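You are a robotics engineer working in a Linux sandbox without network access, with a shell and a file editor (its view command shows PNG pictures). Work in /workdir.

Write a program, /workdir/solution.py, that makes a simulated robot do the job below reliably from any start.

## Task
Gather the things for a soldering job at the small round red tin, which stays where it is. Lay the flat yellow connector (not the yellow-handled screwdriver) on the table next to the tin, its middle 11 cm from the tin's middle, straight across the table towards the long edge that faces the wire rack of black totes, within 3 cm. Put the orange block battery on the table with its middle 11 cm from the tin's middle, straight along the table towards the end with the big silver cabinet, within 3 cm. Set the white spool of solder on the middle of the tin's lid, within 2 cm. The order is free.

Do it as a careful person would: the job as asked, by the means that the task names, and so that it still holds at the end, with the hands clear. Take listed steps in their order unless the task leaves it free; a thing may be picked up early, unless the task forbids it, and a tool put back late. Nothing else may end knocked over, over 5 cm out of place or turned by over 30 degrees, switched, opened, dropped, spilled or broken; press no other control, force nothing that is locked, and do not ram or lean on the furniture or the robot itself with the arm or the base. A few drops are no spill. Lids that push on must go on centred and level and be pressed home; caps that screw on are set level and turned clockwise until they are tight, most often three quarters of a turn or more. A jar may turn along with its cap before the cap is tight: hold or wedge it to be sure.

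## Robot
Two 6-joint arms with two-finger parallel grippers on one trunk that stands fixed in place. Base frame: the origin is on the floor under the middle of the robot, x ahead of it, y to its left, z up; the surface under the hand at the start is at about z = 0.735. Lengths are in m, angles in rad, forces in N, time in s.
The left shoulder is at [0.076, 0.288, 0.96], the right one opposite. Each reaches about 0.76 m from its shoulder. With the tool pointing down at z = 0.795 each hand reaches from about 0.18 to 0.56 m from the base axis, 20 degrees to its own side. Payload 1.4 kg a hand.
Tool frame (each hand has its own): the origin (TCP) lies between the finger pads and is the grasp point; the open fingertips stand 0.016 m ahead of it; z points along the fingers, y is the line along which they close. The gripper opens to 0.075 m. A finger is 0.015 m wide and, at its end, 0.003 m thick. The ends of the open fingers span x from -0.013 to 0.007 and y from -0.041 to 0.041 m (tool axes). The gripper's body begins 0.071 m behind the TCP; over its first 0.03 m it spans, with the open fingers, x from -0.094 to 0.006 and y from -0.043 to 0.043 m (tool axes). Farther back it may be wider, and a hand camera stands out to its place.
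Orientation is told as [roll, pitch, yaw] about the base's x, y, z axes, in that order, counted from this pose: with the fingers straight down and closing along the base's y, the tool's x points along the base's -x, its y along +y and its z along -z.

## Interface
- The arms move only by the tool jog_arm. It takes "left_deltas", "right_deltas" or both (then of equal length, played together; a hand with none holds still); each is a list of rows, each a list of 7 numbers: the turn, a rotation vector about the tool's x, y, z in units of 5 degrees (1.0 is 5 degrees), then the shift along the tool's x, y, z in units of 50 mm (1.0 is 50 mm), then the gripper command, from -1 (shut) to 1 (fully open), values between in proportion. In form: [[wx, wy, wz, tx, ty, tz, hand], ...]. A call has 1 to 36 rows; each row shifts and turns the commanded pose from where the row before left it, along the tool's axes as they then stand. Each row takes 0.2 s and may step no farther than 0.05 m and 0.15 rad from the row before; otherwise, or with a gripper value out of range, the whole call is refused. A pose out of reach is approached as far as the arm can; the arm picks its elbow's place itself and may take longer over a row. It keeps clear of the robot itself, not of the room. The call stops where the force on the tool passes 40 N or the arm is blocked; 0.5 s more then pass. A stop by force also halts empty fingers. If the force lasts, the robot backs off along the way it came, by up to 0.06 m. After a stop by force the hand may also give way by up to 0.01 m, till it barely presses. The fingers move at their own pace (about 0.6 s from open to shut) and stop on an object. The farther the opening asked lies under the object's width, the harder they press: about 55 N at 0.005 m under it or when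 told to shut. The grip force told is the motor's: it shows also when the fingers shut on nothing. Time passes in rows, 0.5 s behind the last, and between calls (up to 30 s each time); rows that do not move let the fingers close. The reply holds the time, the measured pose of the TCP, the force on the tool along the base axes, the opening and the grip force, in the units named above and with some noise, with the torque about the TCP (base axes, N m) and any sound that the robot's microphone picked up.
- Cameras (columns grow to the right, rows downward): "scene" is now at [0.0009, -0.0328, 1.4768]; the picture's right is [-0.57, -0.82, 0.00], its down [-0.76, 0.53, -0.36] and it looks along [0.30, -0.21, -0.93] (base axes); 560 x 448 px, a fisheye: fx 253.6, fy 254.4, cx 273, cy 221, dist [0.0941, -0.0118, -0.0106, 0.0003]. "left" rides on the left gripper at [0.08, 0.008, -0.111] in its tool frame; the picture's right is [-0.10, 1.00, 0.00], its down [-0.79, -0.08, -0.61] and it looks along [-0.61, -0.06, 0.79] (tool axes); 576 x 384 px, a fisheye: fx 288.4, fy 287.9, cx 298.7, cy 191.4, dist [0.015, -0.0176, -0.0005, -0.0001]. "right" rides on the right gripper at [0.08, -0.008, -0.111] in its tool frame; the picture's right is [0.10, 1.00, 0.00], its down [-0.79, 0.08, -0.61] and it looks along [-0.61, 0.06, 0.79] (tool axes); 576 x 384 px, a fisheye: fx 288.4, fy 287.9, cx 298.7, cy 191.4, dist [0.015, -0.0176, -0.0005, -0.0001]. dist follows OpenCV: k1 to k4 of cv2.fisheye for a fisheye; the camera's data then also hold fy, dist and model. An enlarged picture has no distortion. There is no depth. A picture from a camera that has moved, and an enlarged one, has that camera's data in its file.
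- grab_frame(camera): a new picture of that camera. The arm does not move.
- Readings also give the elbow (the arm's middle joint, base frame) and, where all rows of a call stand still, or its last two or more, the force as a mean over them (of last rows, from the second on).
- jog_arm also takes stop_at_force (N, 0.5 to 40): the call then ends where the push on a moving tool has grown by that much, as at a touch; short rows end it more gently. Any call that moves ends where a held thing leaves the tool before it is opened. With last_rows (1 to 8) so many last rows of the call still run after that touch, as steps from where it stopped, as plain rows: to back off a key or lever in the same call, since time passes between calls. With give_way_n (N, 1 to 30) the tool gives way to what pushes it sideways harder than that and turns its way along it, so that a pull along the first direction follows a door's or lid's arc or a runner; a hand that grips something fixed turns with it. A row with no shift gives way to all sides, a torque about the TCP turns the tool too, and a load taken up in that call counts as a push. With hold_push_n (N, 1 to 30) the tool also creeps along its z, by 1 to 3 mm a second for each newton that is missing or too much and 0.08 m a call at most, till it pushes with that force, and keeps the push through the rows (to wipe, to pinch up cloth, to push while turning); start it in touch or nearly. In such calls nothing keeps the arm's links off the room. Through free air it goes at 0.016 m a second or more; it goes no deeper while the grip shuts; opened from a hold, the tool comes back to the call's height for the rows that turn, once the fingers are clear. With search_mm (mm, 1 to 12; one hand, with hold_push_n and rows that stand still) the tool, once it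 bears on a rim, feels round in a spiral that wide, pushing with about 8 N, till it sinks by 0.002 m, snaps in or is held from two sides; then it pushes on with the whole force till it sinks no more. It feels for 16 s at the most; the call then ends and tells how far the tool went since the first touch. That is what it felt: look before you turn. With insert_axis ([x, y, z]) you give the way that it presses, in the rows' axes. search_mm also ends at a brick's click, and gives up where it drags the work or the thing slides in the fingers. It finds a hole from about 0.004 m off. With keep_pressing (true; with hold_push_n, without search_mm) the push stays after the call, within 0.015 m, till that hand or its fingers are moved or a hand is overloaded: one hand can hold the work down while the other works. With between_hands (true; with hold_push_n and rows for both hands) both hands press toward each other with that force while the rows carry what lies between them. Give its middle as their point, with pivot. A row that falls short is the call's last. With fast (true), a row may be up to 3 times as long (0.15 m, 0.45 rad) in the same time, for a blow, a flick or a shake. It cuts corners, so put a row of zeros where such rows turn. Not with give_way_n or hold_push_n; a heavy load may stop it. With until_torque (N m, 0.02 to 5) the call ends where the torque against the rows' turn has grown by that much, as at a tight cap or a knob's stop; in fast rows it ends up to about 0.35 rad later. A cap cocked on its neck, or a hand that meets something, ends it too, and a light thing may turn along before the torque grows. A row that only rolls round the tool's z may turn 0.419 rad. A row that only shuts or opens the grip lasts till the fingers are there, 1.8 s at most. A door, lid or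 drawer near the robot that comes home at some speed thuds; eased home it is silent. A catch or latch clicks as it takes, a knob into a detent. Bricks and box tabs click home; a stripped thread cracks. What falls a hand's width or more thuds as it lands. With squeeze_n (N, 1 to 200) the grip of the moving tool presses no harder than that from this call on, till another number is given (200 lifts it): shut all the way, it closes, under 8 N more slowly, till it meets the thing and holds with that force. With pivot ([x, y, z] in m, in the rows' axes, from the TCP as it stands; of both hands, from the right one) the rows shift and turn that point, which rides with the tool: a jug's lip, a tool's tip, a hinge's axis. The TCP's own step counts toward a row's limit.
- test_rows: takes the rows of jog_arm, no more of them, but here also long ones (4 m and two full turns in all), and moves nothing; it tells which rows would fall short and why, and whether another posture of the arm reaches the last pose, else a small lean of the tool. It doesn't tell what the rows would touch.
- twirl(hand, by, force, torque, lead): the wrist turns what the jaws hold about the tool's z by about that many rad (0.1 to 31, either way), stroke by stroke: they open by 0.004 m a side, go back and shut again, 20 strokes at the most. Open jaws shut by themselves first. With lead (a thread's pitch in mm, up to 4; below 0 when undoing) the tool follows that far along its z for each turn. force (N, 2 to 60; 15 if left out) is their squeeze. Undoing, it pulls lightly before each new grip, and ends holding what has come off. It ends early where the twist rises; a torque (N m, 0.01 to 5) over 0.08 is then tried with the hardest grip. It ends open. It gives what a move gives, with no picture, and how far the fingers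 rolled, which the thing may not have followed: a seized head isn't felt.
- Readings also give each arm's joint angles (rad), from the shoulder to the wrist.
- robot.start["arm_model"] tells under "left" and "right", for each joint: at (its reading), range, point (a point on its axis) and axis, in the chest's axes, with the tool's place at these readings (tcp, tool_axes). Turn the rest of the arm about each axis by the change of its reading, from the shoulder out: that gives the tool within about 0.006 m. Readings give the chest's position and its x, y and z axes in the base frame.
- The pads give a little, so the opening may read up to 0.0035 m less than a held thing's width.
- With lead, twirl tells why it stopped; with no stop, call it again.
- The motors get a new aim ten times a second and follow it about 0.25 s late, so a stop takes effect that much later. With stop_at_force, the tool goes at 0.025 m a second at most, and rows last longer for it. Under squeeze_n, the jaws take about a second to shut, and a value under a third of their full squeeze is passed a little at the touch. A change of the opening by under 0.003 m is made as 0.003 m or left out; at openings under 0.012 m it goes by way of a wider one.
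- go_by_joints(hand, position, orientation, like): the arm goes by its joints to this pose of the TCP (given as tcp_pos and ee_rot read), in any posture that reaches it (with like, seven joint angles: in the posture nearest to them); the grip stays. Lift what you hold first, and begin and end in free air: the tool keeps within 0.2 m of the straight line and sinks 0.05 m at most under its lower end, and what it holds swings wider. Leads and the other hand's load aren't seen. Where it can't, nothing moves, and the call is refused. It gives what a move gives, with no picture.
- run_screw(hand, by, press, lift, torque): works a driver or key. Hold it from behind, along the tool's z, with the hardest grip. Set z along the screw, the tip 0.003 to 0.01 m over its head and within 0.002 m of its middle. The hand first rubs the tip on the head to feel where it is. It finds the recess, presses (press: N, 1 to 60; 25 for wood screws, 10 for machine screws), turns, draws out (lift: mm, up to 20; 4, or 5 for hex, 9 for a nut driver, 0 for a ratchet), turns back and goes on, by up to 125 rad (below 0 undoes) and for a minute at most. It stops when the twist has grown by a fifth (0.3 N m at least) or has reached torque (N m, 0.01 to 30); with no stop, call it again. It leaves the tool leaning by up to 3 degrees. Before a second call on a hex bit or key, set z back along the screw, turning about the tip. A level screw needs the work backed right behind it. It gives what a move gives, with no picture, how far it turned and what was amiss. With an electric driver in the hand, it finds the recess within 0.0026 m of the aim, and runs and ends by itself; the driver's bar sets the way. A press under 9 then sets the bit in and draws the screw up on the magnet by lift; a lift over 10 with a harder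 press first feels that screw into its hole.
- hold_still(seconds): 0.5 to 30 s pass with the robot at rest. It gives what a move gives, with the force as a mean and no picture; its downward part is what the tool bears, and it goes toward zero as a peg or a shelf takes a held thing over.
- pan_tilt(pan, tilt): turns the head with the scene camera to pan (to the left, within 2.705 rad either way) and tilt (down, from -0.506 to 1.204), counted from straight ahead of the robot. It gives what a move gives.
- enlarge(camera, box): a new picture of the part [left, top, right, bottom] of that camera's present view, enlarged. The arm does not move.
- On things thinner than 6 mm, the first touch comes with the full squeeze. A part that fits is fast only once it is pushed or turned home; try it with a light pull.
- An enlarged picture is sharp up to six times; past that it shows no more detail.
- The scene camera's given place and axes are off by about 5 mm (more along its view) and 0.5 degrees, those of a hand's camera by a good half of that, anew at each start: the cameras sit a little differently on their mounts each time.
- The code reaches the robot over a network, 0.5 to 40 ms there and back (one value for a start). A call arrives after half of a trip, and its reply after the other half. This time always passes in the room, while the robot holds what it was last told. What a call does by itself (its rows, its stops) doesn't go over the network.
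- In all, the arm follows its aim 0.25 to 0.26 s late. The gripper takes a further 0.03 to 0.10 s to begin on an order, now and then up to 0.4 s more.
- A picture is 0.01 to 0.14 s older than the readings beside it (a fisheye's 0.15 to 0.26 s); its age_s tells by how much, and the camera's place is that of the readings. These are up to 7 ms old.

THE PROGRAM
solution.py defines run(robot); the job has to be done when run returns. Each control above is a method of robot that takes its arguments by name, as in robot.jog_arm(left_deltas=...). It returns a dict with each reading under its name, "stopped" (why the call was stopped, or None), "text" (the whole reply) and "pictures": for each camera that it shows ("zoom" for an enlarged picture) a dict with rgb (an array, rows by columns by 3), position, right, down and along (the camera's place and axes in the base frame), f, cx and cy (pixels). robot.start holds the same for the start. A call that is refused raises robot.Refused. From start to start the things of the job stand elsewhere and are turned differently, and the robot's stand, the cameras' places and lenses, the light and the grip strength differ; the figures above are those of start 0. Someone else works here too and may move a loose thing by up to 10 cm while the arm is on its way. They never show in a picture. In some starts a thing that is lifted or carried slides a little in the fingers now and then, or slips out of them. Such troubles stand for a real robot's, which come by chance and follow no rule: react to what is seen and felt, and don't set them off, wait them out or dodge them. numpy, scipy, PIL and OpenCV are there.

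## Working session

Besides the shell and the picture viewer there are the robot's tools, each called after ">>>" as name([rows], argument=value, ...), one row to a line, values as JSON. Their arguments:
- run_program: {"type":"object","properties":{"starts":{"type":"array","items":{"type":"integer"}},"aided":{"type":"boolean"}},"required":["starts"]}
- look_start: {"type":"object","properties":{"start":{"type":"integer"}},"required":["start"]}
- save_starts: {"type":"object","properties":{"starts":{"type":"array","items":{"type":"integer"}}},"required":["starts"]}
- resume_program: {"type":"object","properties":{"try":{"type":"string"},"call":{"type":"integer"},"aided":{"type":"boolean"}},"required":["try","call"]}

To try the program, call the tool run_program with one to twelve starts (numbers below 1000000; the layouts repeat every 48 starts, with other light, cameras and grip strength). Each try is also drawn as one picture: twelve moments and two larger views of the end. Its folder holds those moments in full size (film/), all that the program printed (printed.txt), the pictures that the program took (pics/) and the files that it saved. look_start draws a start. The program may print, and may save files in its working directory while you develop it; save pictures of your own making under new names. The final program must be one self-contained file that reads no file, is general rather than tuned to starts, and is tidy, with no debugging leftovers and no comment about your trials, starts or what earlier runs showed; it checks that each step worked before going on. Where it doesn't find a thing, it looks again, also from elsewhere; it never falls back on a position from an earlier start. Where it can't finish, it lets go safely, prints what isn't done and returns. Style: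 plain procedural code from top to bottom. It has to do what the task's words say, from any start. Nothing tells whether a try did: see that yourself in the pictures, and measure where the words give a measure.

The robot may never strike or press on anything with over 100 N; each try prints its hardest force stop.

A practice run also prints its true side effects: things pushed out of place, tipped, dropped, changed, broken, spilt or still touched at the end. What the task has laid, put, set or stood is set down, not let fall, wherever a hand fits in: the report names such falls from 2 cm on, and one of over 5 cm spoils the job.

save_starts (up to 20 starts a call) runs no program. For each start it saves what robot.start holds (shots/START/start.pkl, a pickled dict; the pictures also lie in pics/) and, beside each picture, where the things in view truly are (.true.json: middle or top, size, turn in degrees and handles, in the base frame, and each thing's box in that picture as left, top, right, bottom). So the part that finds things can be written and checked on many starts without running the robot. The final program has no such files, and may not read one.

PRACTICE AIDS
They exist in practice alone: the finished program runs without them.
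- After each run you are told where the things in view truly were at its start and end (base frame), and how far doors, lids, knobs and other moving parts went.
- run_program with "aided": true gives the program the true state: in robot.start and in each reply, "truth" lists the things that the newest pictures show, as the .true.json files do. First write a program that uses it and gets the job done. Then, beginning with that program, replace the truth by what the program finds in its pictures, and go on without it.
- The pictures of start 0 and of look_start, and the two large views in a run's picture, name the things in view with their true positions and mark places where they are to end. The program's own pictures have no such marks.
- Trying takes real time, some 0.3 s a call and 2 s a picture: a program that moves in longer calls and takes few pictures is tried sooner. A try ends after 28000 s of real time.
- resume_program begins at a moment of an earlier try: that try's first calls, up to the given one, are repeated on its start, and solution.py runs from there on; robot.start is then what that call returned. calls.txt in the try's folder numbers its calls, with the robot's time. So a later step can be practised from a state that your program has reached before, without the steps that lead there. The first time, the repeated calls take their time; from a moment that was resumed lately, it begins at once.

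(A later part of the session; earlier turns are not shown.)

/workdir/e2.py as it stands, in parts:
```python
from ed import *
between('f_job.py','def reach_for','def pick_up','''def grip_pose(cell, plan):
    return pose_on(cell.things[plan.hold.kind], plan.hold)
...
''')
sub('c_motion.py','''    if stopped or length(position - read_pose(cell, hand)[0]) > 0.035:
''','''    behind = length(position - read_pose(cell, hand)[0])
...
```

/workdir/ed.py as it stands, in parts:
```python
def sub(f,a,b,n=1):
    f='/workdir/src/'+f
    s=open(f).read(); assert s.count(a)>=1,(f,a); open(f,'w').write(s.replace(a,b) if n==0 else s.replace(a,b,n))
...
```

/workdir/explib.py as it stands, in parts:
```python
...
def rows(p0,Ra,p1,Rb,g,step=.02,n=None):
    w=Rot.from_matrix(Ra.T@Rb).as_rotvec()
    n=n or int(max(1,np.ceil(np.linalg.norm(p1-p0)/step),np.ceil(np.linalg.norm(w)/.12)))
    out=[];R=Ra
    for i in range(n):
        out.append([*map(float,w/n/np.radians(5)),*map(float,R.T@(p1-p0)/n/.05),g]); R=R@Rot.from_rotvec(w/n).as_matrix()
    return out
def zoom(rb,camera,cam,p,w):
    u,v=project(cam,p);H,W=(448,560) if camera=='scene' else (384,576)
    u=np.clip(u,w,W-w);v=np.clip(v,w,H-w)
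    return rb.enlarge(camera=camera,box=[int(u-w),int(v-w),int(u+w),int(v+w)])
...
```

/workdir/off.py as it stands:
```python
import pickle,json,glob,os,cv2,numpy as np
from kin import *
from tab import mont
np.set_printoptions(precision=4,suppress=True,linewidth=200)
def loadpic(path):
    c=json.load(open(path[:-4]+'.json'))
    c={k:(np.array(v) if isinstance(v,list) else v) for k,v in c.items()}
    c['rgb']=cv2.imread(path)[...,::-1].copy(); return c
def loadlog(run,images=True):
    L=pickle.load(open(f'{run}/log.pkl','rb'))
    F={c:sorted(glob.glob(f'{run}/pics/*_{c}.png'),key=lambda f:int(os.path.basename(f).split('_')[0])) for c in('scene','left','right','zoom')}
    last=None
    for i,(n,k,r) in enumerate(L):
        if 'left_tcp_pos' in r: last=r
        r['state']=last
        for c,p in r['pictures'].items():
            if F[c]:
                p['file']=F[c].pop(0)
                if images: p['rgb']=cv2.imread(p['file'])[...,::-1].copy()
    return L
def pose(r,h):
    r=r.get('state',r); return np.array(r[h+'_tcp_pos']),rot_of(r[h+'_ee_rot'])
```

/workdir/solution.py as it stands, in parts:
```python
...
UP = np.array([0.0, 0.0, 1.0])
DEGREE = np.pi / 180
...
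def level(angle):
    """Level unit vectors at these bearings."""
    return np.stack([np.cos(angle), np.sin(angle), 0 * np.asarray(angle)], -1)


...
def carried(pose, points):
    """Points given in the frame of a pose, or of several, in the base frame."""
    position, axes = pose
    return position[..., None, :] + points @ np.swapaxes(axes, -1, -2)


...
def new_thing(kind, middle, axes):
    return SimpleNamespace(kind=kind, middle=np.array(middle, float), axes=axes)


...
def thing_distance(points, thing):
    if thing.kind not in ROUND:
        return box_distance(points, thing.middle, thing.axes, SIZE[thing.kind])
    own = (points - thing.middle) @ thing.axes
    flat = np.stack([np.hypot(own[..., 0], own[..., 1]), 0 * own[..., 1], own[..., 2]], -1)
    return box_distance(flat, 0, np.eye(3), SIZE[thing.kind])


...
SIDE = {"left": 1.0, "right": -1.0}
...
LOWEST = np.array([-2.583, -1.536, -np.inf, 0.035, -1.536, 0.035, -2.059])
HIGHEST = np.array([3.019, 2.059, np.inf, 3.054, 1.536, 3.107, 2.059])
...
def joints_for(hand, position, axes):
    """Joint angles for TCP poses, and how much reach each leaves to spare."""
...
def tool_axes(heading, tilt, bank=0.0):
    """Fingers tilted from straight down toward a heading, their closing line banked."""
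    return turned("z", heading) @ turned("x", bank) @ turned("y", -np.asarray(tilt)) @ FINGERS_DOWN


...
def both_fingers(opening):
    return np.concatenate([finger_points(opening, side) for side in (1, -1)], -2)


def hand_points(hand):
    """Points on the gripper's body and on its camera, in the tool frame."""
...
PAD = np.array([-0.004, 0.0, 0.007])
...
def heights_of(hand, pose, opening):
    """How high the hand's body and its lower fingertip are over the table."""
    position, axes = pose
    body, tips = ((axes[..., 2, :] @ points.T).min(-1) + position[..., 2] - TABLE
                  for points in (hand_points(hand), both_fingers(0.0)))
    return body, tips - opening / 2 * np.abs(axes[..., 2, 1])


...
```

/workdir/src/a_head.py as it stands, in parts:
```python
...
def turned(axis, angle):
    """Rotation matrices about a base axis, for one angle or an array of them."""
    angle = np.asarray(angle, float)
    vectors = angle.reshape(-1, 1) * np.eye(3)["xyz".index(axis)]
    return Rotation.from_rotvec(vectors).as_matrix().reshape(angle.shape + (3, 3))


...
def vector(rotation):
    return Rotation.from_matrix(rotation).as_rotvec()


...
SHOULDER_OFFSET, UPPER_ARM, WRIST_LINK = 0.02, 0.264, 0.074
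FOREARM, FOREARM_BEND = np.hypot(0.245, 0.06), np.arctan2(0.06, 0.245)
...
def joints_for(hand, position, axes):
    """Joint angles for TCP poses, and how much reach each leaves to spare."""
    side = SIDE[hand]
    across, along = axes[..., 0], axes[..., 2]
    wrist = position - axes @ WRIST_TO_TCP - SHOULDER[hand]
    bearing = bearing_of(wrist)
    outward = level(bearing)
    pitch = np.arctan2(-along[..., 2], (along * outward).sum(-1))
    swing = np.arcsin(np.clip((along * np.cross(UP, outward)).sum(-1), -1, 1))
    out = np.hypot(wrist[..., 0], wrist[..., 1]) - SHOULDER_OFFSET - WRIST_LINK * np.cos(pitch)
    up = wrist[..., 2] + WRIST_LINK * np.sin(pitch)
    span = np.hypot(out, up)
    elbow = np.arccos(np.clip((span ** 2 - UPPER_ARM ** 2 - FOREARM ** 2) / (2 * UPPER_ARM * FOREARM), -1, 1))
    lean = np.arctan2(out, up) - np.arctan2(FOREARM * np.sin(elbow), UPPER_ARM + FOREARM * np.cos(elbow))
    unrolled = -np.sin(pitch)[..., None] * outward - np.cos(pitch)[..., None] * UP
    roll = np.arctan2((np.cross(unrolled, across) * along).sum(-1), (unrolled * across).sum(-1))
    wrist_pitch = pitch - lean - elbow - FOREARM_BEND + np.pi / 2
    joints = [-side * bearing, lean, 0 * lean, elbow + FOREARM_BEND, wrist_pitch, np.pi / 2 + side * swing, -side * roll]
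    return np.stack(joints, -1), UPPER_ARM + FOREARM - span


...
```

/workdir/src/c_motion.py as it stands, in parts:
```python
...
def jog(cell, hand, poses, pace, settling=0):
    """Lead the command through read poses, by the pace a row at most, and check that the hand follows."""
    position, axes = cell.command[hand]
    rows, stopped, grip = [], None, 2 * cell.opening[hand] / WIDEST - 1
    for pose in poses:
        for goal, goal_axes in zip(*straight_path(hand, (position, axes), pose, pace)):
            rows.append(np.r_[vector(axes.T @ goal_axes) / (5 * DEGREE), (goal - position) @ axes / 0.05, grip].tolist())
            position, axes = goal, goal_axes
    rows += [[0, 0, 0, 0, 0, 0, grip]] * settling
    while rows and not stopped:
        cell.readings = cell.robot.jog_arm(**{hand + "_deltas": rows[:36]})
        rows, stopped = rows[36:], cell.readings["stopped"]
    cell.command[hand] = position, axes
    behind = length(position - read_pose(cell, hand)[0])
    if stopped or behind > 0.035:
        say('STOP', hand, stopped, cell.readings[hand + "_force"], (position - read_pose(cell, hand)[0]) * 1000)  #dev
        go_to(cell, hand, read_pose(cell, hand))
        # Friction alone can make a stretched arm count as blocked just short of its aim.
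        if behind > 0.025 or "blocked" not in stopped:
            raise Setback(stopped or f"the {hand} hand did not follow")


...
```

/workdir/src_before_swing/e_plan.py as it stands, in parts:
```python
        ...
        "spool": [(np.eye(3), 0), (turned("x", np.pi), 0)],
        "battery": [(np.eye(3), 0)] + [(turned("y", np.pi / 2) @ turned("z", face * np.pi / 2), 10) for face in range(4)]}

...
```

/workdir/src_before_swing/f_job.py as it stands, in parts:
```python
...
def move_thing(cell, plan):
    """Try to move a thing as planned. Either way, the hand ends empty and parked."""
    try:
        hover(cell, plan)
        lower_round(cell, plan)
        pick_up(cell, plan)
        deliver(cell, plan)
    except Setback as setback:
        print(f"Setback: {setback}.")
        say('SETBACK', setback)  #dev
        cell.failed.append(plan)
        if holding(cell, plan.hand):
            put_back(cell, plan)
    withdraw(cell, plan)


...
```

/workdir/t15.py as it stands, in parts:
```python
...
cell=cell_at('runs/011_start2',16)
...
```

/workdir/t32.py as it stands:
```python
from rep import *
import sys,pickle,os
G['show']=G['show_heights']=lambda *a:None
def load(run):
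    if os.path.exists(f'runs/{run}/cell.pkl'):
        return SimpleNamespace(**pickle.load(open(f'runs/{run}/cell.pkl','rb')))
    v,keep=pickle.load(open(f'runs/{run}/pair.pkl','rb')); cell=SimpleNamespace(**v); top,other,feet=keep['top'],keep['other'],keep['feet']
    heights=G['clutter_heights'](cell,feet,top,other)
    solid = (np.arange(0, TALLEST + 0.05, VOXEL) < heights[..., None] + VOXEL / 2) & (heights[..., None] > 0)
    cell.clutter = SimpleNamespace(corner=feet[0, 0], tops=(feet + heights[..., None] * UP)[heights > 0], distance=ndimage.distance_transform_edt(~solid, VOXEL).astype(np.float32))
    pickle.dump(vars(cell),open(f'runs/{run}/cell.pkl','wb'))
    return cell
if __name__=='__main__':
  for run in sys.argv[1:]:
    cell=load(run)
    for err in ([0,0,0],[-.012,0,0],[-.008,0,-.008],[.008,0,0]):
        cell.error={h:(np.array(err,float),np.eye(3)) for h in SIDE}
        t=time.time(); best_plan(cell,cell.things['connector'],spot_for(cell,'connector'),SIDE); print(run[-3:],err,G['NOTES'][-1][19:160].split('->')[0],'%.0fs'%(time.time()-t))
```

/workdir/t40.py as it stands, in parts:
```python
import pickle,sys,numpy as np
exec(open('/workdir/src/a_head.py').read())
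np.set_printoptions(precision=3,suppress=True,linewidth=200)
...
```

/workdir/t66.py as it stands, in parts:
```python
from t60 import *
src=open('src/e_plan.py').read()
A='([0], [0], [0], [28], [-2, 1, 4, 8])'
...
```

```bash
cd /workdir; cat t60.py | head -40; grep -l "36" t5*.py t6*.py; grep -v "   down\|  hold \|   ease" runs/064_start324/notes.txt | tail -22 | cut -c1-200
```

```text
from t32 import *
def bare(tin=(0.41,0.0)):
    cell=load('020_start54')
    cell.clutter=SimpleNamespace(corner=cell.clutter.corner,tops=np.zeros((0,3)),distance=np.full_like(cell.clutter.distance,0.2))
    cell.things={'tin':new_thing('tin',[*tin,0.7645],np.eye(3))}
    cell.failed=[]; cell.toward_rack=np.array([1.,0,0])
    return cell
if __name__=='__main__':
  for place,tin in (((0.181,-0.141),(0.416,0.002)),((0.165,-0.141),(0.416,0.002)),((0.151,-0.282),(0.403,-0.105))):
    cell=bare(tin)
    cell.things['spool']=new_thing('spool',[*place,0.7505],np.eye(3))
    for err,turn in (([0,0,0],[0,0,0]),([6.8,7.7,-10.7],[.9,-1.5,-.5]),([10.8,4.4,-11.3],[.9,-.6,-.3]),([-8,0,8],[0,3,0])):
        cell.error={h:(np.array(err,float)/1000,matrix(np.radians(turn))) for h in SIDE}
        t=time.time(); best_plan(cell,cell.things['spool'],spot_for(cell,'spool'),['right']); print(place,err,G['NOTES'][-1][10:160].split('->')[0],'%.0fs'%(time.time()-t))
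t5.py
t53.py
t54.py
t57.py
t6.py
t62.py
t65.py
[130]   held at [ 589.8 -169.9  787.6] yaw 113   0.83
[130]   placing 4.95 [629.3 109.1 769.9] head 20 tilt 60 bank -0
[132]   unseen tin hidden
[134]   held at [625.3 102.6 879.9] yaw 111   0.96
[134]   placing 4.6 [629.  108.7 770.1] head 20 tilt 60 bank -0
[152]   touch [3.2 3.6 3.3]
[160] find scene spool [727.3  11.2 750.5] yaw 1  0.97
[161] find scene tin [640.    5.6 764.5] yaw 0  0.97
[162] find scene battery [641.7 124.3 759. ] yaw 108  0.96
[163] find scene connector [531.    5.7 746. ] yaw -20  0.99
[163]   off connector [1.  1.1 0. ]
[163]   off battery [2.6 8.7 0. ]
[163]   off spool [ 87.3   5.5 -59. ]
[175] warp [ 1.  -0.  -1.1 -0.   1.   0.3  0.  -0.   1. ]
[175] plan spool None
[175] plan spool None
[175] plan spool None
[175] plan spool None
[175] STOPPED there is no safe way to move the spool
[175]   off connector [1.  1.1 0. ]
[175]   off battery [2.6 8.7 0. ]
[175]   off spool [ 87.3   5.5 -59. ]
```

```bash
cd /workdir; ls runs/064_start321/pics | grep zoom.png | wc -l; grep -n "spool" runs/064_start321/notes.txt | cut -c1-170 | head -40; cat t61.py
```

```text
85
3:[26] find scene spool [630.  238.4 750.5] yaw -2  1.0
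9:[30]   off spool [ 48.5 191.7 -59. ]
64:[92] find scene spool [629.9 238.1 750.5] yaw 4  1.0
70:[95]   off spool [ 48.6 191.7 -59. ]
136:[156] find scene spool [629.8 238.3 750.5] yaw 1  1.0
142:[159]   off spool [ 48.4 191.6 -59. ]
144:[171] plan spool left cost 2.0 (place 0.7) [623.3 240.7 752.6] head -20 tilt 30 bank 0 pad [ 0.  0. -2.] open 75 gaps [39.8 25.8 63.7] spare 49 -> [574.9  49.1 811.6]
145:[174]   saw spool (0.99, 'colour', array([-6.2, -4.1,  3.7, -0.4, -4.1, -0.7,  1.2,  0.7,  1. ]))
149:[175] plan spool left cost 2.3 (place 0.7) [622.6 240.6 752.2] head -20 tilt 33 bank 0 pad [ 0.  0. -2.] open 75 gaps [32.7 25.9 56.4] spare 43 -> [574.7  49.2 811.2]
153:[179]   saw spool (1.0, 'colour', array([-1. , -0.6,  2.1, -0.2, -1.1, -0. ,  0.4,  0.6, -0.1]))
159:[184]   saw spool (0.83, 'edges', array([ 2.3, -0.8, -0.6,  0.1,  0.9,  0. , -0.3,  0.3, -0.3]))
160:[184]   saw spool (0.83, 'edges', array([ 2.3, -0.8, -0.6,  0.1,  0.9,  0. , -0.3,  0.3, -0.3]))
178:[200] find scene spool [608.7 225.4 750.5] yaw -0  1.0
184:[203]   off spool [ 27.4 178.8 -59. ]
186:[215] plan spool left cost 3.4 (place 0.8) [605.1 231.6 752.2] head -60 tilt 33 bank 0 pad [ 0.  0. -2.] open 75 gaps [62.8 21.2 56.4] spare 41 -> [577.7  52.7 811.2]
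187:[218]   saw spool (0.99, 'colour', array([-5.6, -4.3,  3.3, -1.1, -3.7, -0.4,  1.2,  1.5, -0.8]))
191:[219] plan spool left cost 3.7 (place 0.7) [604.9 230.8 751.8] head -60 tilt 36 bank 0 pad [ 0.  0. -2.] open 75 gaps [54.8 20.8 48.9] spare 36 -> [577.6  52.9 810.8]
194:[222]   saw spool (1.0, 'colour', array([-1.9,  1.5,  0.6, -1.5, -1.3, -0. ,  0.4, -0.2,  0.1]))
201:[227]   saw spool (1.0, 'colour', array([ 0.6, -0.3, -1. , -0.9, -0.3,  0. , -0.1, -0. , -0. ]))
249:[272] find scene spool [587.7  37.5 809.5] yaw -2  1.0
254:[274]   off spool [ 6.4 -9.   0. ]
257:[274]   off spool [ 6.4 -9.   0. ]
from off import *
import sys
L=loadlog('runs/'+sys.argv[1])
ims=[]
for i in map(int,sys.argv[2].split(',')):
    n,k,r=L[i]
    for c,p in r['pictures'].items():
        if 'rgb' in p:
            im=p['rgb']; s=480/im.shape[0]; im=cv2.resize(im,None,fx=s,fy=s); im=np.ascontiguousarray(im); cv2.putText(im,f'{i} {n} {c}',(5,20),0,.6,(255,255,0),2); ims.append(im)
W=1900; rows=[[]]
for im in ims:
    if sum(i.shape[1] for i in rows[-1])+im.shape[1]>W: rows.append([])
    rows[-1].append(im)
o=np.zeros((480*len(rows),W,3),np.uint8)
for j,row in enumerate(rows):
    x=0
    for im in row: o[j*480:j*480+im.shape[0],x:x+im.shape[1]]=im[:480]; x+=im.shape[1]
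cv2.imwrite('pics/a.jpg',o[...,::-1])
```

```bash
cd /workdir; python - <<'E'
import pickle,glob,cv2,numpy as np
L=pickle.load(open('runs/064_start321/log.pkl','rb'))
z=[(i,e[2].get('t'),e[1].get('camera')) for i,e in enumerate(L) if e[0]=='enlarge' and e[1].get('camera')!='scene' and 170<e[2].get('t',0)<260]
print(z)
import os
fs=sorted(glob.glob('runs/064_start321/pics/*zoom.png')); print([os.path.basename(f)[:3] for f in fs])
E
```

```text
[]
['017', '026', '027', '028', '029', '031', '032', '033', '034', '038', '039', '040', '041', '044', '045', '046', '047', '052', '056', '061', '069', '073', '075', '106', '107', '108', '109', '112', '113', '114', '115', '118', '119', '120', '121', '126', '127', '131', '135', '142', '146', '148', '176', '177', '178', '179', '182', '183', '184', '185', '188', '189', '190', '191', '195', '196', '200', '201', '206', '207', '213', '223', '224', '225', '226', '229', '230', '231', '232', '235', '236', '237', '238', '241', '242', '246', '247', '251', '252', '263', '266', '268', '299', '300', '301']
```

View /workdir/runs/064_start321/fits.jpg

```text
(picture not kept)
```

```bash
cd /workdir; cat > t71.py <<'E'
import numpy as np
from solution import *
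np.set_printoptions(precision=3,suppress=True,linewidth=200)
tin=new_thing('tin',[0.64,0,0.7645],np.eye(3)); spool=new_thing('spool',[0.727,0.005,0.7505],np.eye(3))
for hand in SIDE:
  for bank in (-40,-30,-20,-10,0,10,20,30,40):
    head,tilt,slide,rise=(v.ravel() for v in np.meshgrid(np.arange(-90,91,3),np.arange(45,85,1.5),[-0.5,-0.35,-0.2,0],[0,3,6,9]))
    axes=tool_axes(head*DEGREE,tilt*DEGREE,bank*DEGREE)
    pos=spool.middle+(slide*0.029)[:,None]*level(head*DEGREE)+rise[:,None]/1000*UP-axes@PAD
    j,sp=joints_for(hand,pos,axes); ok=(sp>0.003)&(np.minimum(j-LOWEST,HIGHEST-j).min(-1)>0.03)
    body,tips=heights_of(hand,(pos,axes),0.075)
    ok&=(body>0)&(tips>0)
    if not ok.any(): print(hand,bank,'none'); continue
    i=np.where(ok)[0]
    d=thing_distance(carried((pos[i],axes[i]),np.r_[hand_points(hand),both_fingers(0.075)]),tin).min(-1)
    k=i[d.argmax()]
    print(hand,bank,'tin gap %.1f'%(d.max()*1e3),'head',head[k],'tilt',tilt[k],'slide',slide[k],'rise',rise[k],'spare %.1f body %.1f tips %.1f'%(sp[k]*1e3,body[k]*1e3,tips[k]*1e3))
E
python t71.py
```

```text
left -40 none
left -30 none
left -20 none
left -10 tin gap -5.2 head -15 tilt 57.0 slide -0.35 rise 9 spare 3.7 body 0.8 tips 5.2
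left 0 tin gap -8.3 head -15 tilt 57.0 slide -0.5 rise 9 spare 3.7 body 4.2 tips 12.1
left 10 tin gap -14.6 head -33 tilt 55.5 slide -0.5 rise 9 spare 4.0 body 8.0 tips 5.1
left 20 none
left 30 none
left 40 none
right -40 none
right -30 none
right -20 none
right -10 tin gap -15.7 head 30 tilt 57.0 slide -0.5 rise 9 spare 3.5 body 3.6 tips 5.2
right 0 none
right 10 tin gap -6.6 head 21 tilt 57.0 slide -0.5 rise 9 spare 3.1 body 0.8 tips 5.2
right 20 none
right 30 none
right 40 none
```

```bash
cd /workdir; cat src/b_vision.py
```

```text
# ------------------------------------------------------------------ pictures

def to_pixels(camera, points):
    offset = np.asarray(points, float) - camera["position"]
    x, y, z = offset @ camera["right"], offset @ camera["down"], offset @ camera["along"]
    if camera.get("model") == "fisheye":
        radius = np.hypot(x, y) + 1e-12
        angle = np.minimum(np.arctan2(radius, z), 1.5)
        scale = angle * np.polyval([*camera["dist"][::-1], 1], angle ** 2) / radius
    else:
        scale = 1 / np.maximum(z, 1e-3)
    return np.stack([camera["cx"] + camera["f"] * x * scale,
                     camera["cy"] + camera.get("fy", camera["f"]) * y * scale], -1)


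def to_rays(camera, pixels):
    pixels = np.asarray(pixels, float)
    x = (pixels[..., 0] - camera["cx"]) / camera["f"]
    y = (pixels[..., 1] - camera["cy"]) / camera.get("fy", camera["f"])
    z = np.ones_like(x)
    if camera.get("model") == "fisheye":
        radius = angle = np.hypot(x, y) + 1e-12
        for _ in range(10):
            angle = radius / np.polyval([*camera["dist"][::-1], 1], angle ** 2)
        x, y, z = x * np.sin(angle) / radius, y * np.sin(angle) / radius, np.cos(angle)
    rays = np.stack([x, y, z], -1) @ np.array([camera["right"], camera["down"], camera["along"]])
    return rays / np.linalg.norm(rays, axis=-1, keepdims=True)


def at_height(eye, rays, height):
    """Where rays from the eye come down to a height."""
    return eye + rays * (height - eye[2]) / np.minimum(rays[..., 2:], -1e-3)


def in_view(camera, points, border=2):
    pixels = to_pixels(camera, points)
    ahead = (points - camera["position"]) @ camera["along"]
    inside = (pixels >= border) & (pixels < np.array(camera["rgb"].shape[1::-1]) - border - 1)
    return inside.all(-1) & (ahead > 0.5 * length(points - camera["position"]))


def pixel_rays(camera):
    return to_rays(camera, np.stack(np.indices(camera["rgb"].shape[:2])[::-1], -1))


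def moved_camera(camera, shift, turn, pivot):
    """The camera turned about a pivot and shifted."""
    axes = {name: turn @ camera[name] for name in ("right", "down", "along")}
    return {**camera, **axes, "position": pivot + shift + turn @ (camera["position"] - pivot)}


def top_view(views, middle, bearing, pixel, count):
    """What a camera in the place of these views would show of the table, looking straight down.

    Later views cover earlier ones. The picture's right lies along the bearing.
    """
    eye, right, down = views[0]["position"], level(bearing), level(bearing - np.pi / 2)
    top = {"position": eye, "right": right, "down": down, "along": -UP, "f": (eye[2] - TABLE) / pixel,
           "cx": count / 2 - (middle - eye) @ right / pixel, "cy": count / 2 - (middle - eye) @ down / pixel,
           "rgb": np.zeros((count, count, 3), np.uint8), "seen": np.zeros((count, count), bool)}
    top["spots"] = at_height(eye, pixel_rays(top), TABLE)
    for view in views:
        inside = in_view(view, top["spots"])
        pixels = to_pixels(view, top["spots"]).astype(np.float32)
        top["rgb"][inside] = cv2.remap(view["rgb"], pixels, None, cv2.INTER_CUBIC)[inside]
        top["seen"] |= inside
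    return top


def grown(mask, pixels):
    """The mask grown by so many pixels, or shrunk if they are negative."""
    if pixels < 0:
        return ~grown(~mask, -pixels)
    return cv2.distanceTransform((~mask).astype(np.uint8), cv2.DIST_L2, 5) <= pixels


def share(mask, region):
    """The part of a region that a mask covers."""
    return (mask & region).sum() / max(region.sum(), 1)


def silhouette(camera, parts):
    """Mask of the pixels of an undistorted picture that these convex parts cover."""
    mask = np.zeros(camera["rgb"].shape[:2], np.uint8)
    for points in parts:
        ahead = points[(points - camera["position"]) @ camera["along"] > 0.01]
        if len(ahead) > 2:
            cv2.fillConvexPoly(mask, cv2.convexHull(to_pixels(camera, ahead).round().astype(np.int32)), 1)
    return mask > 0


def shape_of(thing):
    return [part @ thing.axes.T + thing.middle for part in PARTS[thing.kind]]


def hue_strength_value(rgb):
    hsv = cv2.cvtColor(cv2.GaussianBlur(rgb.astype(np.float32) / 255, (0, 0), 0.7), cv2.COLOR_RGB2HSV)
    return (hsv[..., 0] + 180) % 360 - 180, hsv[..., 1], hsv[..., 2]


def colour_masks(rgb, kind):
    """Masks of the thing's colour. Glare and shade call for several levels."""
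    hue, strength, value = hue_strength_value(rgb)
    if kind == "tin":
        red = (hue > -16) & (hue < 6.5) & (strength > 0.38) & (value > 0.1)
        return [red, red | (hue > -16) & (hue < 9) & (strength > 0.15) & (value > 0.7)]
    if kind == "battery":
        return [(hue >= 6.5) & (hue < 26) & (strength > 0.48) & (value > 0.1)]
    if kind == "connector":
        yellow = (hue > 43) & (hue < 75) & (strength > 0.38)
        lit = yellow & (value > 0.25)
        return [lit, lit | (hue > 52) & (hue < 75) & (strength > 0.1) & (value > 0.75), yellow & (value > 0.1)]
    grey = strength < 0.22
    white = np.percentile(value * grey, 99.5)
    return [grey & (value > part * white) for part in (0.9, 0.8, 0.7, 0.6, 0.5)]


def with_black_cap(rgb, orange, hidden):
    """Masks of the battery as a whole; from straight above, its cap is all that shows."""
    value = hue_strength_value(rgb)[2]
    darks = [(value < part * np.median(value[~hidden])) & ~hidden for part in (0.4, 0.6) if not hidden.all()]
    return [ndimage.binary_fill_holes(grown(grown(orange | dark, 2), -2)) for dark in darks]


def snapped(camera, mask):
    """The mask grown or shrunk a little, so that it just covers the edge that the picture shows there."""
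    if mask.all() or not mask.any():
        return mask
    reach = int(0.03 * camera["f"])
    beyond = (ndimage.distance_transform_edt(~mask) - ndimage.distance_transform_edt(mask)).round()
    steepness = ndimage.gaussian_gradient_magnitude(np.log(camera["rgb"].mean(-1) + 10), 2)
    shifts = np.unique(beyond[np.abs(beyond) < reach])
    return beyond < shifts[np.argmax(ndimage.median(steepness, beyond, shifts))] + 4


def patches(mask, least):
    """The connected patches of a mask that have at least so many pixels, as masks."""
    count, labels, stats, _ = cv2.connectedComponentsWithStats(mask.astype(np.uint8))
    return [labels == i for i in range(1, count) if stats[i, cv2.CC_STAT_AREA] >= least]


def middle_pixel(patch):
    return np.argwhere(patch).mean(0)[::-1]


def rim_pixels(rgb, patch, holes, hidden):
    """Points on the edge round a patch, without those where a shadow or something else cuts it off."""
    rims = cv2.findContours(patch.astype(np.uint8), cv2.RETR_LIST if holes else cv2.RETR_EXTERNAL,
                            cv2.CHAIN_APPROX_NONE)[0]
    pixels = np.concatenate(rims)[:, 0]
    inner = ((pixels > 3) & (pixels < np.array(patch.shape[::-1]) - 4)).all(1)
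    pixels = pixels[inner & ~grown(hidden, 2)[pixels[:, 1], pixels[:, 0]]]
    pixels = pixels[::max(1, len(pixels) // 100)]
    soft = cv2.GaussianBlur(patch.astype(np.float32), (0, 0), 1.5)
    inward = np.stack([cv2.Sobel(soft, -1, 1, 0), cv2.Sobel(soft, -1, 0, 1)], -1)[pixels[:, 1], pixels[:, 0]]
    inward /= np.linalg.norm(inward, axis=1, keepdims=True) + 1e-9
    steps = np.linspace(-3, 3, 13)
    crossing = pixels[:, None] + steps[:, None] * inward[:, None]
    colours = np.array([ndimage.map_coordinates(plane, crossing.T[::-1], float, order=1) for plane in rgb.transpose(2, 0, 1)])
    change = (np.diff(colours, axis=1) ** 2).sum(0) ** 2 + 1e-9
    pixels = pixels + ((steps[1:] - 0.25) @ change / change.sum(0))[:, None] * inward
    contrast = length((colours[:, -1] - colours[:, 0]).T)
    return pixels[contrast > 8]


def outlines(camera, kind, near, within, hidden):
    """Patches of the thing's colour and of about its size near a place, with their rims as rays."""
    distance = np.linalg.norm(near - camera["position"])
    pixel = distance * ((near - camera["position"]) @ camera["along"] / distance) ** 1.5 / camera["f"]
    size = np.sort(SIZE[kind])
    found, masks = [], [("colour", mask) for mask in colour_masks(camera["rgb"], kind)]
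    if kind == "battery":
        masks += [("whole", mask) for mask in with_black_cap(camera["rgb"], masks[0][1], hidden)]
    for shows, mask in masks:
        mask = cv2.morphologyEx(mask.astype(np.uint8), cv2.MORPH_OPEN, np.ones((3, 3), np.uint8))
        for patch in patches(mask, 0.2 * size[0] * size[1] / pixel ** 2):
            close = length(camera["position"] + distance * to_rays(camera, middle_pixel(patch)) - near) < within
            new = all((patch ^ other.patch).sum() > 0.02 * patch.sum() for other in found)
            if close and new and patch.sum() * pixel ** 2 < 3 * size[1] * size[2]:
                rim = to_rays(camera, rim_pixels(camera["rgb"], patch, kind == "spool", hidden))
                found.append(SimpleNamespace(camera=camera, patch=patch, shows=shows, hidden=hidden, rim=rim))
    return [outline for outline in found if len(outline.rim) > 20]


def edge_outlines(camera, thing, hidden):
    """The sharp edges round where a thing should be, as one outline; they last where a shadow spoils its colour."""
    near = grown(silhouette(camera, shape_of(thing)), 0.08 * camera["f"])
    edges = (cv2.Canny(cv2.GaussianBlur(camera["rgb"], (0, 0), 1.5), 8, 24, L2gradient=True) > 0) & near & ~hidden
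    rim = to_rays(camera, np.argwhere(edges)[::6, ::-1])
    return [SimpleNamespace(camera=camera, patch=edges, shows="edges", hidden=hidden, rim=rim)] * (len(rim) > 20)


# --------------------------------------------------- fitting shapes to rims

def rim_gaps(eye, rim, thing):
    """For each outline that the thing shows, how far outside of it each ray passes."""
    ahead = thing.middle - eye
    distance = np.linalg.norm(ahead)
    across = np.cross(ahead, [0.31, 0.83, 0.46])
    view = np.stack([across, np.cross(ahead, across), ahead], 1)
    view /= np.linalg.norm(view, axis=0)
    seen = rim @ view
    seen = distance * seen[:, :2] / seen[:, 2:]
    gaps = []
    for part in PARTS[thing.kind]:
        points = (part @ thing.axes.T + ahead) @ view
        points = distance * points[:, :2] / np.maximum(points[:, 2:], 1e-3)
        hull = points[cv2.convexHull((1000 * points).astype(np.float32), returnPoints=False)[:, 0]]
        normals = (np.roll(hull, -1, 0) - hull)[:, ::-1] * [1, -1]
        normals /= np.linalg.norm(normals, axis=1, keepdims=True) + 1e-12
        gaps.append((seen @ normals.T - (hull * normals).sum(1)).max(1))
    if thing.kind in ROUND:
        joint, facing = np.minimum(*gaps[:2]), gaps[int(ahead @ thing.axes[:, 2] > 0)]
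        gaps = [joint] if thing.kind == "tin" else [joint, facing, gaps[2]]
    return np.array(gaps)


def best_fit(gaps_for, spread, start=None, scales=(0.008, 0.003, 0.001, 0.0005)):
    """The values, expected within their spread of zero, that lay the outlines on the rims.

    gaps_for(values) gives a list of rim_gaps. Rays that fit no outline count less and less.
    """
    spread = np.array(spread, float)
    values = np.zeros(len(spread)) if start is None else np.array(start, float)
    for scale in np.repeat(scales, 4):
        parts = [np.abs(gaps).argmin(0) for gaps in gaps_for(values)]

        def misses(trial):
            return np.concatenate([gaps[part, np.arange(len(part))] for gaps, part in zip(gaps_for(trial), parts)])

        miss = misses(values)
        slopes = np.array([misses(values + step) - miss for step in 1e-4 * np.eye(len(values))]) / 1e-4
        weighted = slopes * 0.3 * scale ** 2 / (scale ** 2 + 0.5 * miss ** 2) ** 2
        values = values - np.linalg.solve(weighted @ slopes.T + np.diag(spread ** -2),
                                          weighted @ miss + values / spread ** 2)
    return values


def expected_patch(outline, thing):
    """The mask that a thing would give in the place of an outline's patch."""
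    camera, parts = outline.camera, shape_of(thing)
    expected = whole = silhouette(camera, parts[:2])
    above = (camera["position"] - thing.middle) @ thing.axes[:, 2]
    if thing.kind == "spool":
        expected = silhouette(camera, [parts[int(above < 0)]]) & ~silhouette(camera, parts[2:])
    elif thing.kind == "battery" and outline.shows == "colour" and above > SIZE["battery"][2] / 2:
        expected = whole & ~silhouette(camera, parts[1:])
    if outline.shows == "edges":
        return (whole & ~grown(whole, -1)) | (expected & ~grown(expected, -1))
    return expected


def match(outline, thing, strictness=2.0):
    """From 0 to 1: how well a thing explains an outline. The strictness tells how much a missing part counts."""
    covered = share(grown(outline.patch, 3), expected_patch(outline, thing) & ~outline.hidden)
    if outline.shows == "edges":
        return 0.85 * covered ** 2
    fitting = (np.abs(rim_gaps(outline.camera["position"], outline.rim, thing)).min(0) < 0.0012).mean()
    inside = share(grown(silhouette(outline.camera, shape_of(thing)), 2), outline.patch)
    return fitting * inside * covered ** strictness


def likeliest_ray(outline, thing):
    """The ray to the thing's middle if it is moved across the picture to where it best overlaps the patch."""
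    weights = np.where(grown(outline.patch, 2), 1, np.where(outline.hidden, 0, -0.5))[::3, ::3]
    overlap = signal.correlate(weights, 1.0 * expected_patch(outline, thing)[::3, ::3], method="fft")
    shift = np.array(np.unravel_index(overlap.argmax(), overlap.shape)) - weights.shape + 1
    return to_rays(outline.camera, to_pixels(outline.camera, thing.middle) + 3 * shift[::-1])


def shifted(thing, values):
    """The thing slid along the table by two values and turned by the third."""
    return new_thing(thing.kind, thing.middle + [values[0], values[1], 0], turned("z", values[2]) @ thing.axes)


def resting_fit(outline, kind, ground):
    """The thing at rest on a level ground that best explains an outline, and how well it does."""
    eye = outline.camera["position"]
    best = (0.0, None)
    for rest in RESTS[kind]:
        thing = new_thing(kind, np.zeros(3), rest)
        height = ground + extent(thing, UP) / 2
        thing.middle = at_height(eye, to_rays(outline.camera, middle_pixel(outline.patch)), height)
        count = 1 if kind in ROUND and upright(thing) else 4 if upright(thing) else 8
        for angle in np.arange(count) * np.pi / 4:
            first = shifted(thing, [0, 0, angle])
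            first.middle = at_height(eye, likeliest_ray(outline, first), height)
            values = best_fit(lambda trial: [rim_gaps(eye, outline.rim, shifted(first, trial))], [0.03, 0.03, 1],
                              scales=(0.004, 0.002, 0.001, 0.0005))
            fitted = shifted(first, values)
            score = match(outline, fitted) - (0 if upright(thing) else 0.12)
            if score > best[0]:
                best = (score, fitted)
        if best[0] > 0.85:
            break
    return best
```

```bash
cd /workdir; cat src/d_survey.py; python build.py final; python unused.py; awk 'length>120{print FILENAME": "FNR": "length}' solution.py
```

```text
# ------------------------------------------------------- finding the things

HEAD_TILT = 0.85
STEREO_PAN = 1.2
VOXEL, GRID, TALLEST = 0.005, 260, 0.27


def head_view(cell, pan, tilt=HEAD_TILT):
    cell.readings = cell.robot.pan_tilt(pan=float(np.clip(pan, -2.7, 2.7)), tilt=tilt)
    return cell.robot.grab_frame(camera="scene")["pictures"]["scene"]


def hand_camera(cell, hand):
    """The hand's camera as it truly stands now, with its picture from the start."""
    (first, first_axes), (position, axes) = read_pose(cell, hand, cell.robot.start), true_pose(cell, hand)
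    return moved_camera(cell.robot.start["pictures"][hand], position - first, axes @ first_axes.T, first)


def truly_placed(cell, name, picture):
    if name == "scene":
        return picture
    return moved_camera(picture, *cell.error[name], read_pose(cell, name)[0])


def enlarged(cell, name, camera, point, radius):
    """A new picture of what lies within a radius of a point."""
    size = np.array(camera["rgb"].shape[1::-1])
    half = np.clip(camera["f"] * radius / length(point - camera["position"]), 46, 150)
    middle = np.clip(to_pixels(camera, point), half, size - half)
    box = [int(edge) for edge in (*(middle - half), *(middle + half))]
    return truly_placed(cell, name, cell.robot.enlarge(camera=name, box=box)["pictures"]["zoom"])


def behind_plate(camera):
    (middle, size), steps = PLATE, np.linspace(-0.5, 0.5, 30)
    return silhouette(camera, [middle + size * np.array(list(product(steps, steps, (-0.5, 0.5))))])


def behind_arms(cell, camera):
    parts = [corners(size) + middle for middle, size in BODY[1:]]
    for hand in SIDE:
        pose = true_pose(cell, hand)
        fingers = [carried(pose, finger_points(grip_width(cell, hand), side)) for side in (1, -1)]
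        if length(camera["position"] - pose[0]) < 0.16:
            rail = carried(pose, corners([0.1, 0.09, 0.01]) + [-0.044, 0, -0.073])
            parts += fingers + [rail]
        else:
            links = np.r_[[SHOULDER[hand]], pose_for(hand, joints_at(cell, hand, pose))[2]]
            ball = block([0.08] * 3, 0.04)
            parts += [np.r_[start + ball, end + ball] for start, end in zip(links, links[1:])]
            parts.append(np.concatenate(fingers + [carried(pose, hand_points(hand))]))
    return grown(silhouette(camera, parts), int(0.014 * camera["f"]))


def behind_robot(cell, camera):
    """Mask of the pixels that the robot may cover."""
    return behind_arms(cell, camera) | grown(behind_plate(camera), int(0.014 * camera["f"]))


def behind_others(cell, camera, kind, place):
    """Mask of the pixels where the plate, another thing or the clutter may hide this place."""
    eye = camera["position"]
    parts = [part for thing in cell.things.values() for part in shape_of(thing)
             if thing.kind != kind and length(thing.middle - eye) < length(place - eye)]
    if cell.clutter:
        tops = cell.clutter.tops
        tops = tops[(apart(tops, eye) < apart(place, eye) - 0.02) & (apart(tops, place) < 0.2)]
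        parts += [corners([VOXEL, VOXEL, top[2] - TABLE]) + top - (top[2] - TABLE) / 2 * UP for top in tops]
    return snapped(camera, behind_plate(camera)) | grown(silhouette(camera, parts), int(0.003 * camera["f"]))


def hints(cell, view, kind):
    """Places within reach where a view shows a patch of the thing's colour, the likeliest first."""
    top = top_view([view], np.array([0.3, 0.0, TABLE]), 0.0, 0.0025, 800)
    reachable = np.minimum(*(apart(top["spots"], place) for place in SHOULDER.values())) < 0.9
    free = top["seen"] & reachable & ~grown(behind_robot(cell, top), -3)
    expected = np.prod(np.sort(SIZE[kind])[1:]) / 0.0025 ** 2
    masks = colour_masks(top["rgb"] * free[..., None], kind)
    likeness, found, places = np.mean(masks, axis=0), [], []
    for mask in masks:
        for patch in patches(grown(grown(mask, -1), 1), 0.06 * expected):
            standing_out = likeness[patch].mean() - likeness[grown(patch, 6) & ~grown(patch, 2)].mean()
            found.append((0.15 * abs(np.log(patch.sum() / expected)) - standing_out, tuple(middle_pixel(patch))))
    for _, pixel in sorted(found):
        place = at_height(top["position"], to_rays(top, pixel), TABLE + 0.02)
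        if all(apart(place, other) > 0.04 for other in places):
            places.append(place)
    return places[:12]


def find(cell, name, view, kind):
    """Look for a thing in a view, first where it was last. Tells whether it was found."""
    if kind == "tin" and "spool" in cell.things and cell.things["spool"].middle[2] > TABLE + SIZE["tin"][2]:
        return True  # The spool rests on it and hides it.
    last = [cell.things[kind].middle] if kind in cell.things else []
    best, best_score = None, 0.58
    for place in last + hints(cell, view, kind):
        if best_score > 0.8 or not in_view(view, place):
            continue
        close = enlarged(cell, name, view, place, 0.1)
        hidden = behind_arms(cell, close) | behind_others(cell, close, kind, place)
        for outline in outlines(close, kind, place, 0.08, hidden):
            fits = [resting_fit(outline, kind, TABLE)]
            if kind == "spool" and "tin" in cell.things:
                score, thing = resting_fit(outline, kind, TABLE + SIZE["tin"][2])
                if thing and apart(thing.middle, cell.things["tin"].middle) < 0.035:
                    fits.append((score, thing))
            for score, thing in fits:
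                if kind == "spool" and score > 0.3:
                    score = max([score] + [match(edges, thing) for edges in edge_outlines(close, thing, hidden)])
                if score > best_score:
                    best, best_score = thing, score
    say('find', name, kind, best and describe(cell, best), round(best_score, 2), level=1 if best else 0)  #dev
    if best:
        cell.things[kind] = best
    return best is not None


def search_by_hand(cell, kinds):
    """Look round with the hands, also under the plate. Their readings are off, so the nearest sight counts."""
    sights = []
    for hand, turn in product(SIDE, (-1.85, 1.85)):
        inward = -SIDE[hand] * INWARD
        pose = SHOULDER[hand] + 0.3 * level(inward) + 0.02 * UP, tool_axes(inward + turn, -15 * DEGREE)
        travel(cell, hand, way_in(cell, hand, pose))
        if "tin" in cell.things:
            correct_hand(cell, hand, ["tin"], 1)
        view = truly_placed(cell, hand, cell.robot.grab_frame(camera=hand)["pictures"][hand])
        sights += [(cell.things.pop(kind), view["position"]) for kind in kinds if find(cell, hand, view, kind)]
        park(cell, hand)
    for thing, _ in sorted(sights, key=lambda sight: -apart(sight[0].middle, sight[1])):
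        cell.things[thing.kind] = thing


def survey(cell, kinds):
    """Find these things with the head from several sides, then with the hands. Tells which are missing."""
    missing = list(kinds)
    for pan in cell.home_pan, -0.8, 0.8:
        if missing:
            view = head_view(cell, pan)
            missing = [kind for kind in missing if not find(cell, "scene", view, kind)]
    if missing:
        cell.things = {kind: thing for kind, thing in cell.things.items() if kind not in missing}
        search_by_hand(cell, missing)
    return [kind for kind in missing if kind not in cell.things]


# ----------------------------------------------- the table and its clutter

def bare_table(top, free, tin):
    """Mask of the pixels of a top view that show the bare table: its colour, and no edges."""
    pixel = (top["position"][2] - TABLE) / top["f"]
    shades = cv2.GaussianBlur(np.log(top["rgb"] + np.float32(8)), (0, 0), 1.2)
    shades -= np.median(shades[free & (apart(top["spots"], tin.middle) < 0.25)], axis=0)
    light = shades.mean(-1)
    like = free & (np.abs(shades - light[..., None]).max(-1) < 0.09) & (light > -0.55) & (light < 0.7)
    like &= ndimage.gaussian_gradient_magnitude(light, 1.0) < 0.03
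    inner = grown(like, -int(0.007 / pixel))
    return like & grown(np.any(patches(inner, (0.12 / pixel) ** 2), axis=0), int(0.008 / pixel))


def across_table(cell):
    """The bearing square to the table's long edges, one way or the other."""
    tin = cell.things["tin"]
    top = top_view([head_view(cell, bearing_of(tin.middle))], tin.middle, 0.0, 0.003, 600)
    free = top["seen"] & ~behind_robot(cell, top)
    whole = ndimage.binary_fill_holes(bare_table(top, free, tin))
    edge = top["spots"][whole & ~grown(whole, -1) & grown(free, -4)]
    bearings = np.arange(720) * np.pi / 720
    lines = ((edge - tin.middle) @ level(bearings).T / 0.002 + 1000).astype(int)
    votes = [np.convolve(np.bincount(line), [1, 2, 2, 1]).max() for line in lines.T]
    show('edge', top["rgb"], whole & ~grown(whole, -1) & grown(free, -4), ~free)  #dev
    return bearings[np.argmax(votes)]


def find_rack(cell):
    """The way across the table toward the rack: the side with the totes' yellow lids."""
    across = across_table(cell)
    for tilt in 0.45, 0.15:
        lids = []
        for bearing in across, across - np.pi:
            view = head_view(cell, bearing, tilt)
            hue, strength, value = hue_strength_value(view["rgb"])
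            yellow = (hue > 45) & (hue < 70) & (strength > 0.5) & (value > 0.3)
            lids.append((yellow & (pixel_rays(view) @ level(bearing) > 0.75)).sum())
        say('rack', np.round(across / DEGREE, 1), lids)  #dev
        if max(lids) > 100 + 3 * min(lids):
            return level(across - np.pi * np.argmax(lids))
    raise Setback("the rack of totes was not found")


def aligned(top, other, bare):
    """The other top view's picture, laid onto this one by the grain of the bare table."""
    grains = []
    for rgb in top["rgb"], other["rgb"]:
        light = np.log(rgb.mean(-1, dtype=np.float32) + 20)
        grains.append(np.clip(cv2.GaussianBlur(light, (0, 0), 1.5) - cv2.GaussianBlur(light, (0, 0), 7), -0.02, 0.02))
    likeness = cv2.matchTemplate(np.pad(grains[1] * bare, 20), grains[0] * bare, cv2.TM_CCORR)
    warp = np.eye(3, dtype=np.float32)
    warp[:2, 2] = np.array(cv2.minMaxLoc(likeness)[3]) - 20
    stop = cv2.TERM_CRITERIA_COUNT | cv2.TERM_CRITERIA_EPS, 30, 1e-4
    try:
        warp = cv2.findTransformECC(*grains, warp.copy(), cv2.MOTION_HOMOGRAPHY, stop, bare.astype(np.uint8), 1)[1]
    except cv2.error:
        print("The two views of the table are matched by a shift only.")
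    say('warp', warp.ravel(), level=1)  #dev
    return cv2.warpPerspective(other["rgb"], warp, bare.shape[::-1], flags=cv2.INTER_CUBIC | cv2.WARP_INVERSE_MAP)


def stereo_heights(top, other, bare):
    """For each pixel of a top view, how high over the table the two views put it."""
    pair = [cv2.GaussianBlur(np.clip((np.log(rgb + np.float32(20)) - 3) * 95, 0, 255), (0, 0), 0.7).astype(np.uint8)
            for rgb in (top["rgb"], aligned(top, other, bare))]
    matcher = cv2.StereoSGBM_create(minDisparity=-4, numDisparities=32, blockSize=5, P1=200, P2=2400,
                                    mode=cv2.STEREO_SGBM_MODE_HH)
    depth = top["position"][2] - TABLE
    slip = cv2.medianBlur(np.maximum(matcher.compute(*pair), 0).astype(np.float32), 5) / 16 * depth / top["f"]
    return depth * slip / (apart(top["position"], other["position"]) + slip)


def stereo_scale(cell, top, heights):
    """How the measured heights of the known things compare with their true ones."""
    ratios = []
    for points in map(surface, cell.things.values()):
        tallest = points[:, 2].max()
        face = silhouette(top, [points[points[:, 2] > tallest - 0.003]])
        ratios += [np.median(heights[face]) / (tallest - TABLE)] if face.any() else []
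    return np.clip(np.median(ratios), 0.7, 1.3)


def column_heights(top, feet, mask):
    """How tall a column on each foot could be without leaving a mask of the top view."""
    heights, standing = np.zeros(feet.shape[:2]), np.ones(feet.shape[:2], bool)
    for height in np.arange(0.002, TALLEST, 0.003):
        pixels = to_pixels(top, feet + height * UP).round().astype(int).clip(0, len(mask) - 1)
        standing &= mask[pixels[..., 1], pixels[..., 0]]
        heights[standing] = height
    return heights


def clutter_heights(cell, feet, top, other):
    """The clutter's height on each foot of a grid.

    Small things are measured by stereo. Large ones are too plain for that,
    and are taken to be as tall as they could be.
    """
    eye = top["position"]
    free = top["seen"] & other["seen"] & ~behind_robot(cell, top)
    bare = bare_table(top, free, cell.things["tin"])
    own = grown(silhouette(top, [part for thing in cell.things.values() for part in shape_of(thing)]), 7)
    if "connector" in cell.things:
        grey = hue_strength_value(top["rgb"])[1] < 0.25
        own &= ~(grey & grown(silhouette(top, shape_of(cell.things["connector"])), -2))

    edges = np.percentile(top["spots"][bare] @ cell.toward_rack, [0.1, 99.9])

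    def on_table(points):
        return np.abs(points @ cell.toward_rack - edges.mean()) < np.ptp(edges) / 2 - 0.015

    small = grown(~bare, -3) & free & ~own & on_table(top["spots"])
    rise = stereo_heights(top, other, grown(bare, -8))
    rise = rise[small] / stereo_scale(cell, top, rise)
    points = eye + (top["spots"][small] - eye) * (1 - rise[:, None] / (eye[2] - TABLE))
    index = tuple(((points - feet[0, 0]) / VOXEL).round().astype(int)[:, :2].clip(0, GRID - 1).T)
    heights, support = np.zeros((2, GRID, GRID))
    np.maximum.at(heights, index, rise)
    np.add.at(support, index, 1)
    heights = np.minimum(heights * (support > 5), column_heights(top, feet, grown(~bare, 1)))
    heights = ndimage.median_filter(ndimage.grey_closing(heights, 3), 3)

    large = grown(grown(~bare & ~own, -45), 45)
    in_sight = (column_heights(top, feet, free) > 0) & on_table(feet)
    heights = np.maximum(heights, ndimage.grey_opening(column_heights(top, feet, large) * in_sight, 5))
    heights[heights < 0.008] = 0
    for thing in cell.things.values():
        heights[thing_distance(feet + (thing.middle[2] - TABLE) * UP, thing) < 0.006] = 0
    show('bare', top["rgb"], small, ~free)  #dev
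    return heights


def map_clutter(cell):
    """Measure what else stands on the table, and how far each point above the table is from it."""
    tin = cell.things["tin"].middle
    middle = np.mean([thing.middle for thing in cell.things.values()], axis=0)
    ahead = bearing_of(tin)
    tiles = [middle + 0.24 * level(ahead + (quarter + 0.5) * np.pi / 2) for quarter in range(4)]
    views = []
    for pan in cell.home_pan + np.copysign(STEREO_PAN, ahead - cell.home_pan), cell.home_pan:
        view = head_view(cell, pan)
        views.insert(0, [view] + [enlarged(cell, "scene", view, tile, 0.23) for tile in tiles])
    baseline = bearing_of(views[1][0]["position"] - views[0][0]["position"])
    offsets = (np.stack(np.indices((GRID, GRID)), -1) - GRID / 2) * VOXEL
    feet = np.dstack([tin[:2] + offsets, np.full((GRID, GRID), TABLE)])
    heights = clutter_heights(cell, feet, *(top_view(group, tin, baseline, 0.001, 1300) for group in views))
    solid = (np.arange(0, TALLEST + 0.05, VOXEL) < heights[..., None] + VOXEL / 2) & (heights[..., None] > 0)
    cell.clutter = SimpleNamespace(corner=feet[0, 0], tops=(feet + heights[..., None] * UP)[heights > 0],
                                   distance=ndimage.distance_transform_edt(~solid, VOXEL).astype(np.float32))
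    show_heights(heights)  #dev
1631 lines
unused ['run']
undefined set()
long [(179, 121), (436, 126), (649, 121), (1059, 122)]
[]
solution.py: 179: 121
solution.py: 436: 126
solution.py: 649: 121
solution.py: 1059: 122
```

```bash
cd /workdir; for n in 179 436 649 1059; do sed -n "${n}p" solution.py; done
python - <<'E'
from ed import *
sub('a_head.py','''    joints = [-side * bearing, lean, 0 * lean, elbow + FOREARM_BEND, wrist_pitch, np.pi / 2 + side * swing, -side * roll]
    return np.stack(joints, -1), UPPER_ARM + FOREARM - span''','''    joints = np.stack([-side * bearing, lean, 0 * lean, elbow + FOREARM_BEND,
                       wrist_pitch, np.pi / 2 + side * swing, -side * roll], -1)
    return joints, UPPER_ARM + FOREARM - span''')
sub('b_vision.py','''    colours = np.array([ndimage.map_coordinates(plane, crossing.T[::-1], float, order=1) for plane in rgb.transpose(2, 0, 1)])''','''    colours = np.array([ndimage.map_coordinates(plane, crossing.T[::-1], float, order=1)
                        for plane in rgb.transpose(2, 0, 1)])''')
sub('c_motion.py','''            rows.append(np.r_[vector(axes.T @ goal_axes) / (5 * DEGREE), (goal - position) @ axes / 0.05, grip].tolist())''','''            turn, shift = vector(axes.T @ goal_axes), (goal - position) @ axes
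            rows.append(np.r_[turn / (5 * DEGREE), shift / 0.05, grip].tolist())''')
sub('e_plan.py','''        "battery": [(np.eye(3), 0)] + [(turned("y", np.pi / 2) @ turned("z", face * np.pi / 2), 10) for face in range(4)]}''','''        "battery": [(np.eye(3), 0)] + [(turned("y", np.pi / 2) @ turned("z", quarter * np.pi / 2), 10)
                                       for quarter in range(4)]}''')
sub('f_job.py','''    except Setback as setback:
        print(f"Setback: {setback}.")''','''    except (Setback, cell.robot.Refused) as setback:
        print(f"Setback: {setback}.")''')
E
python build.py final; python unused.py; python build.py dev
```

```text
    joints = [-side * bearing, lean, 0 * lean, elbow + FOREARM_BEND, wrist_pitch, np.pi / 2 + side * swing, -side * roll]
    colours = np.array([ndimage.map_coordinates(plane, crossing.T[::-1], float, order=1) for plane in rgb.transpose(2, 0, 1)])
            rows.append(np.r_[vector(axes.T @ goal_axes) / (5 * DEGREE), (goal - position) @ axes / 0.05, grip].tolist())
        "battery": [(np.eye(3), 0)] + [(turned("y", np.pi / 2) @ turned("z", face * np.pi / 2), 10) for face in range(4)]}
1635 lines
unused ['run']
undefined set()
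long []
[]
1798 lines
```

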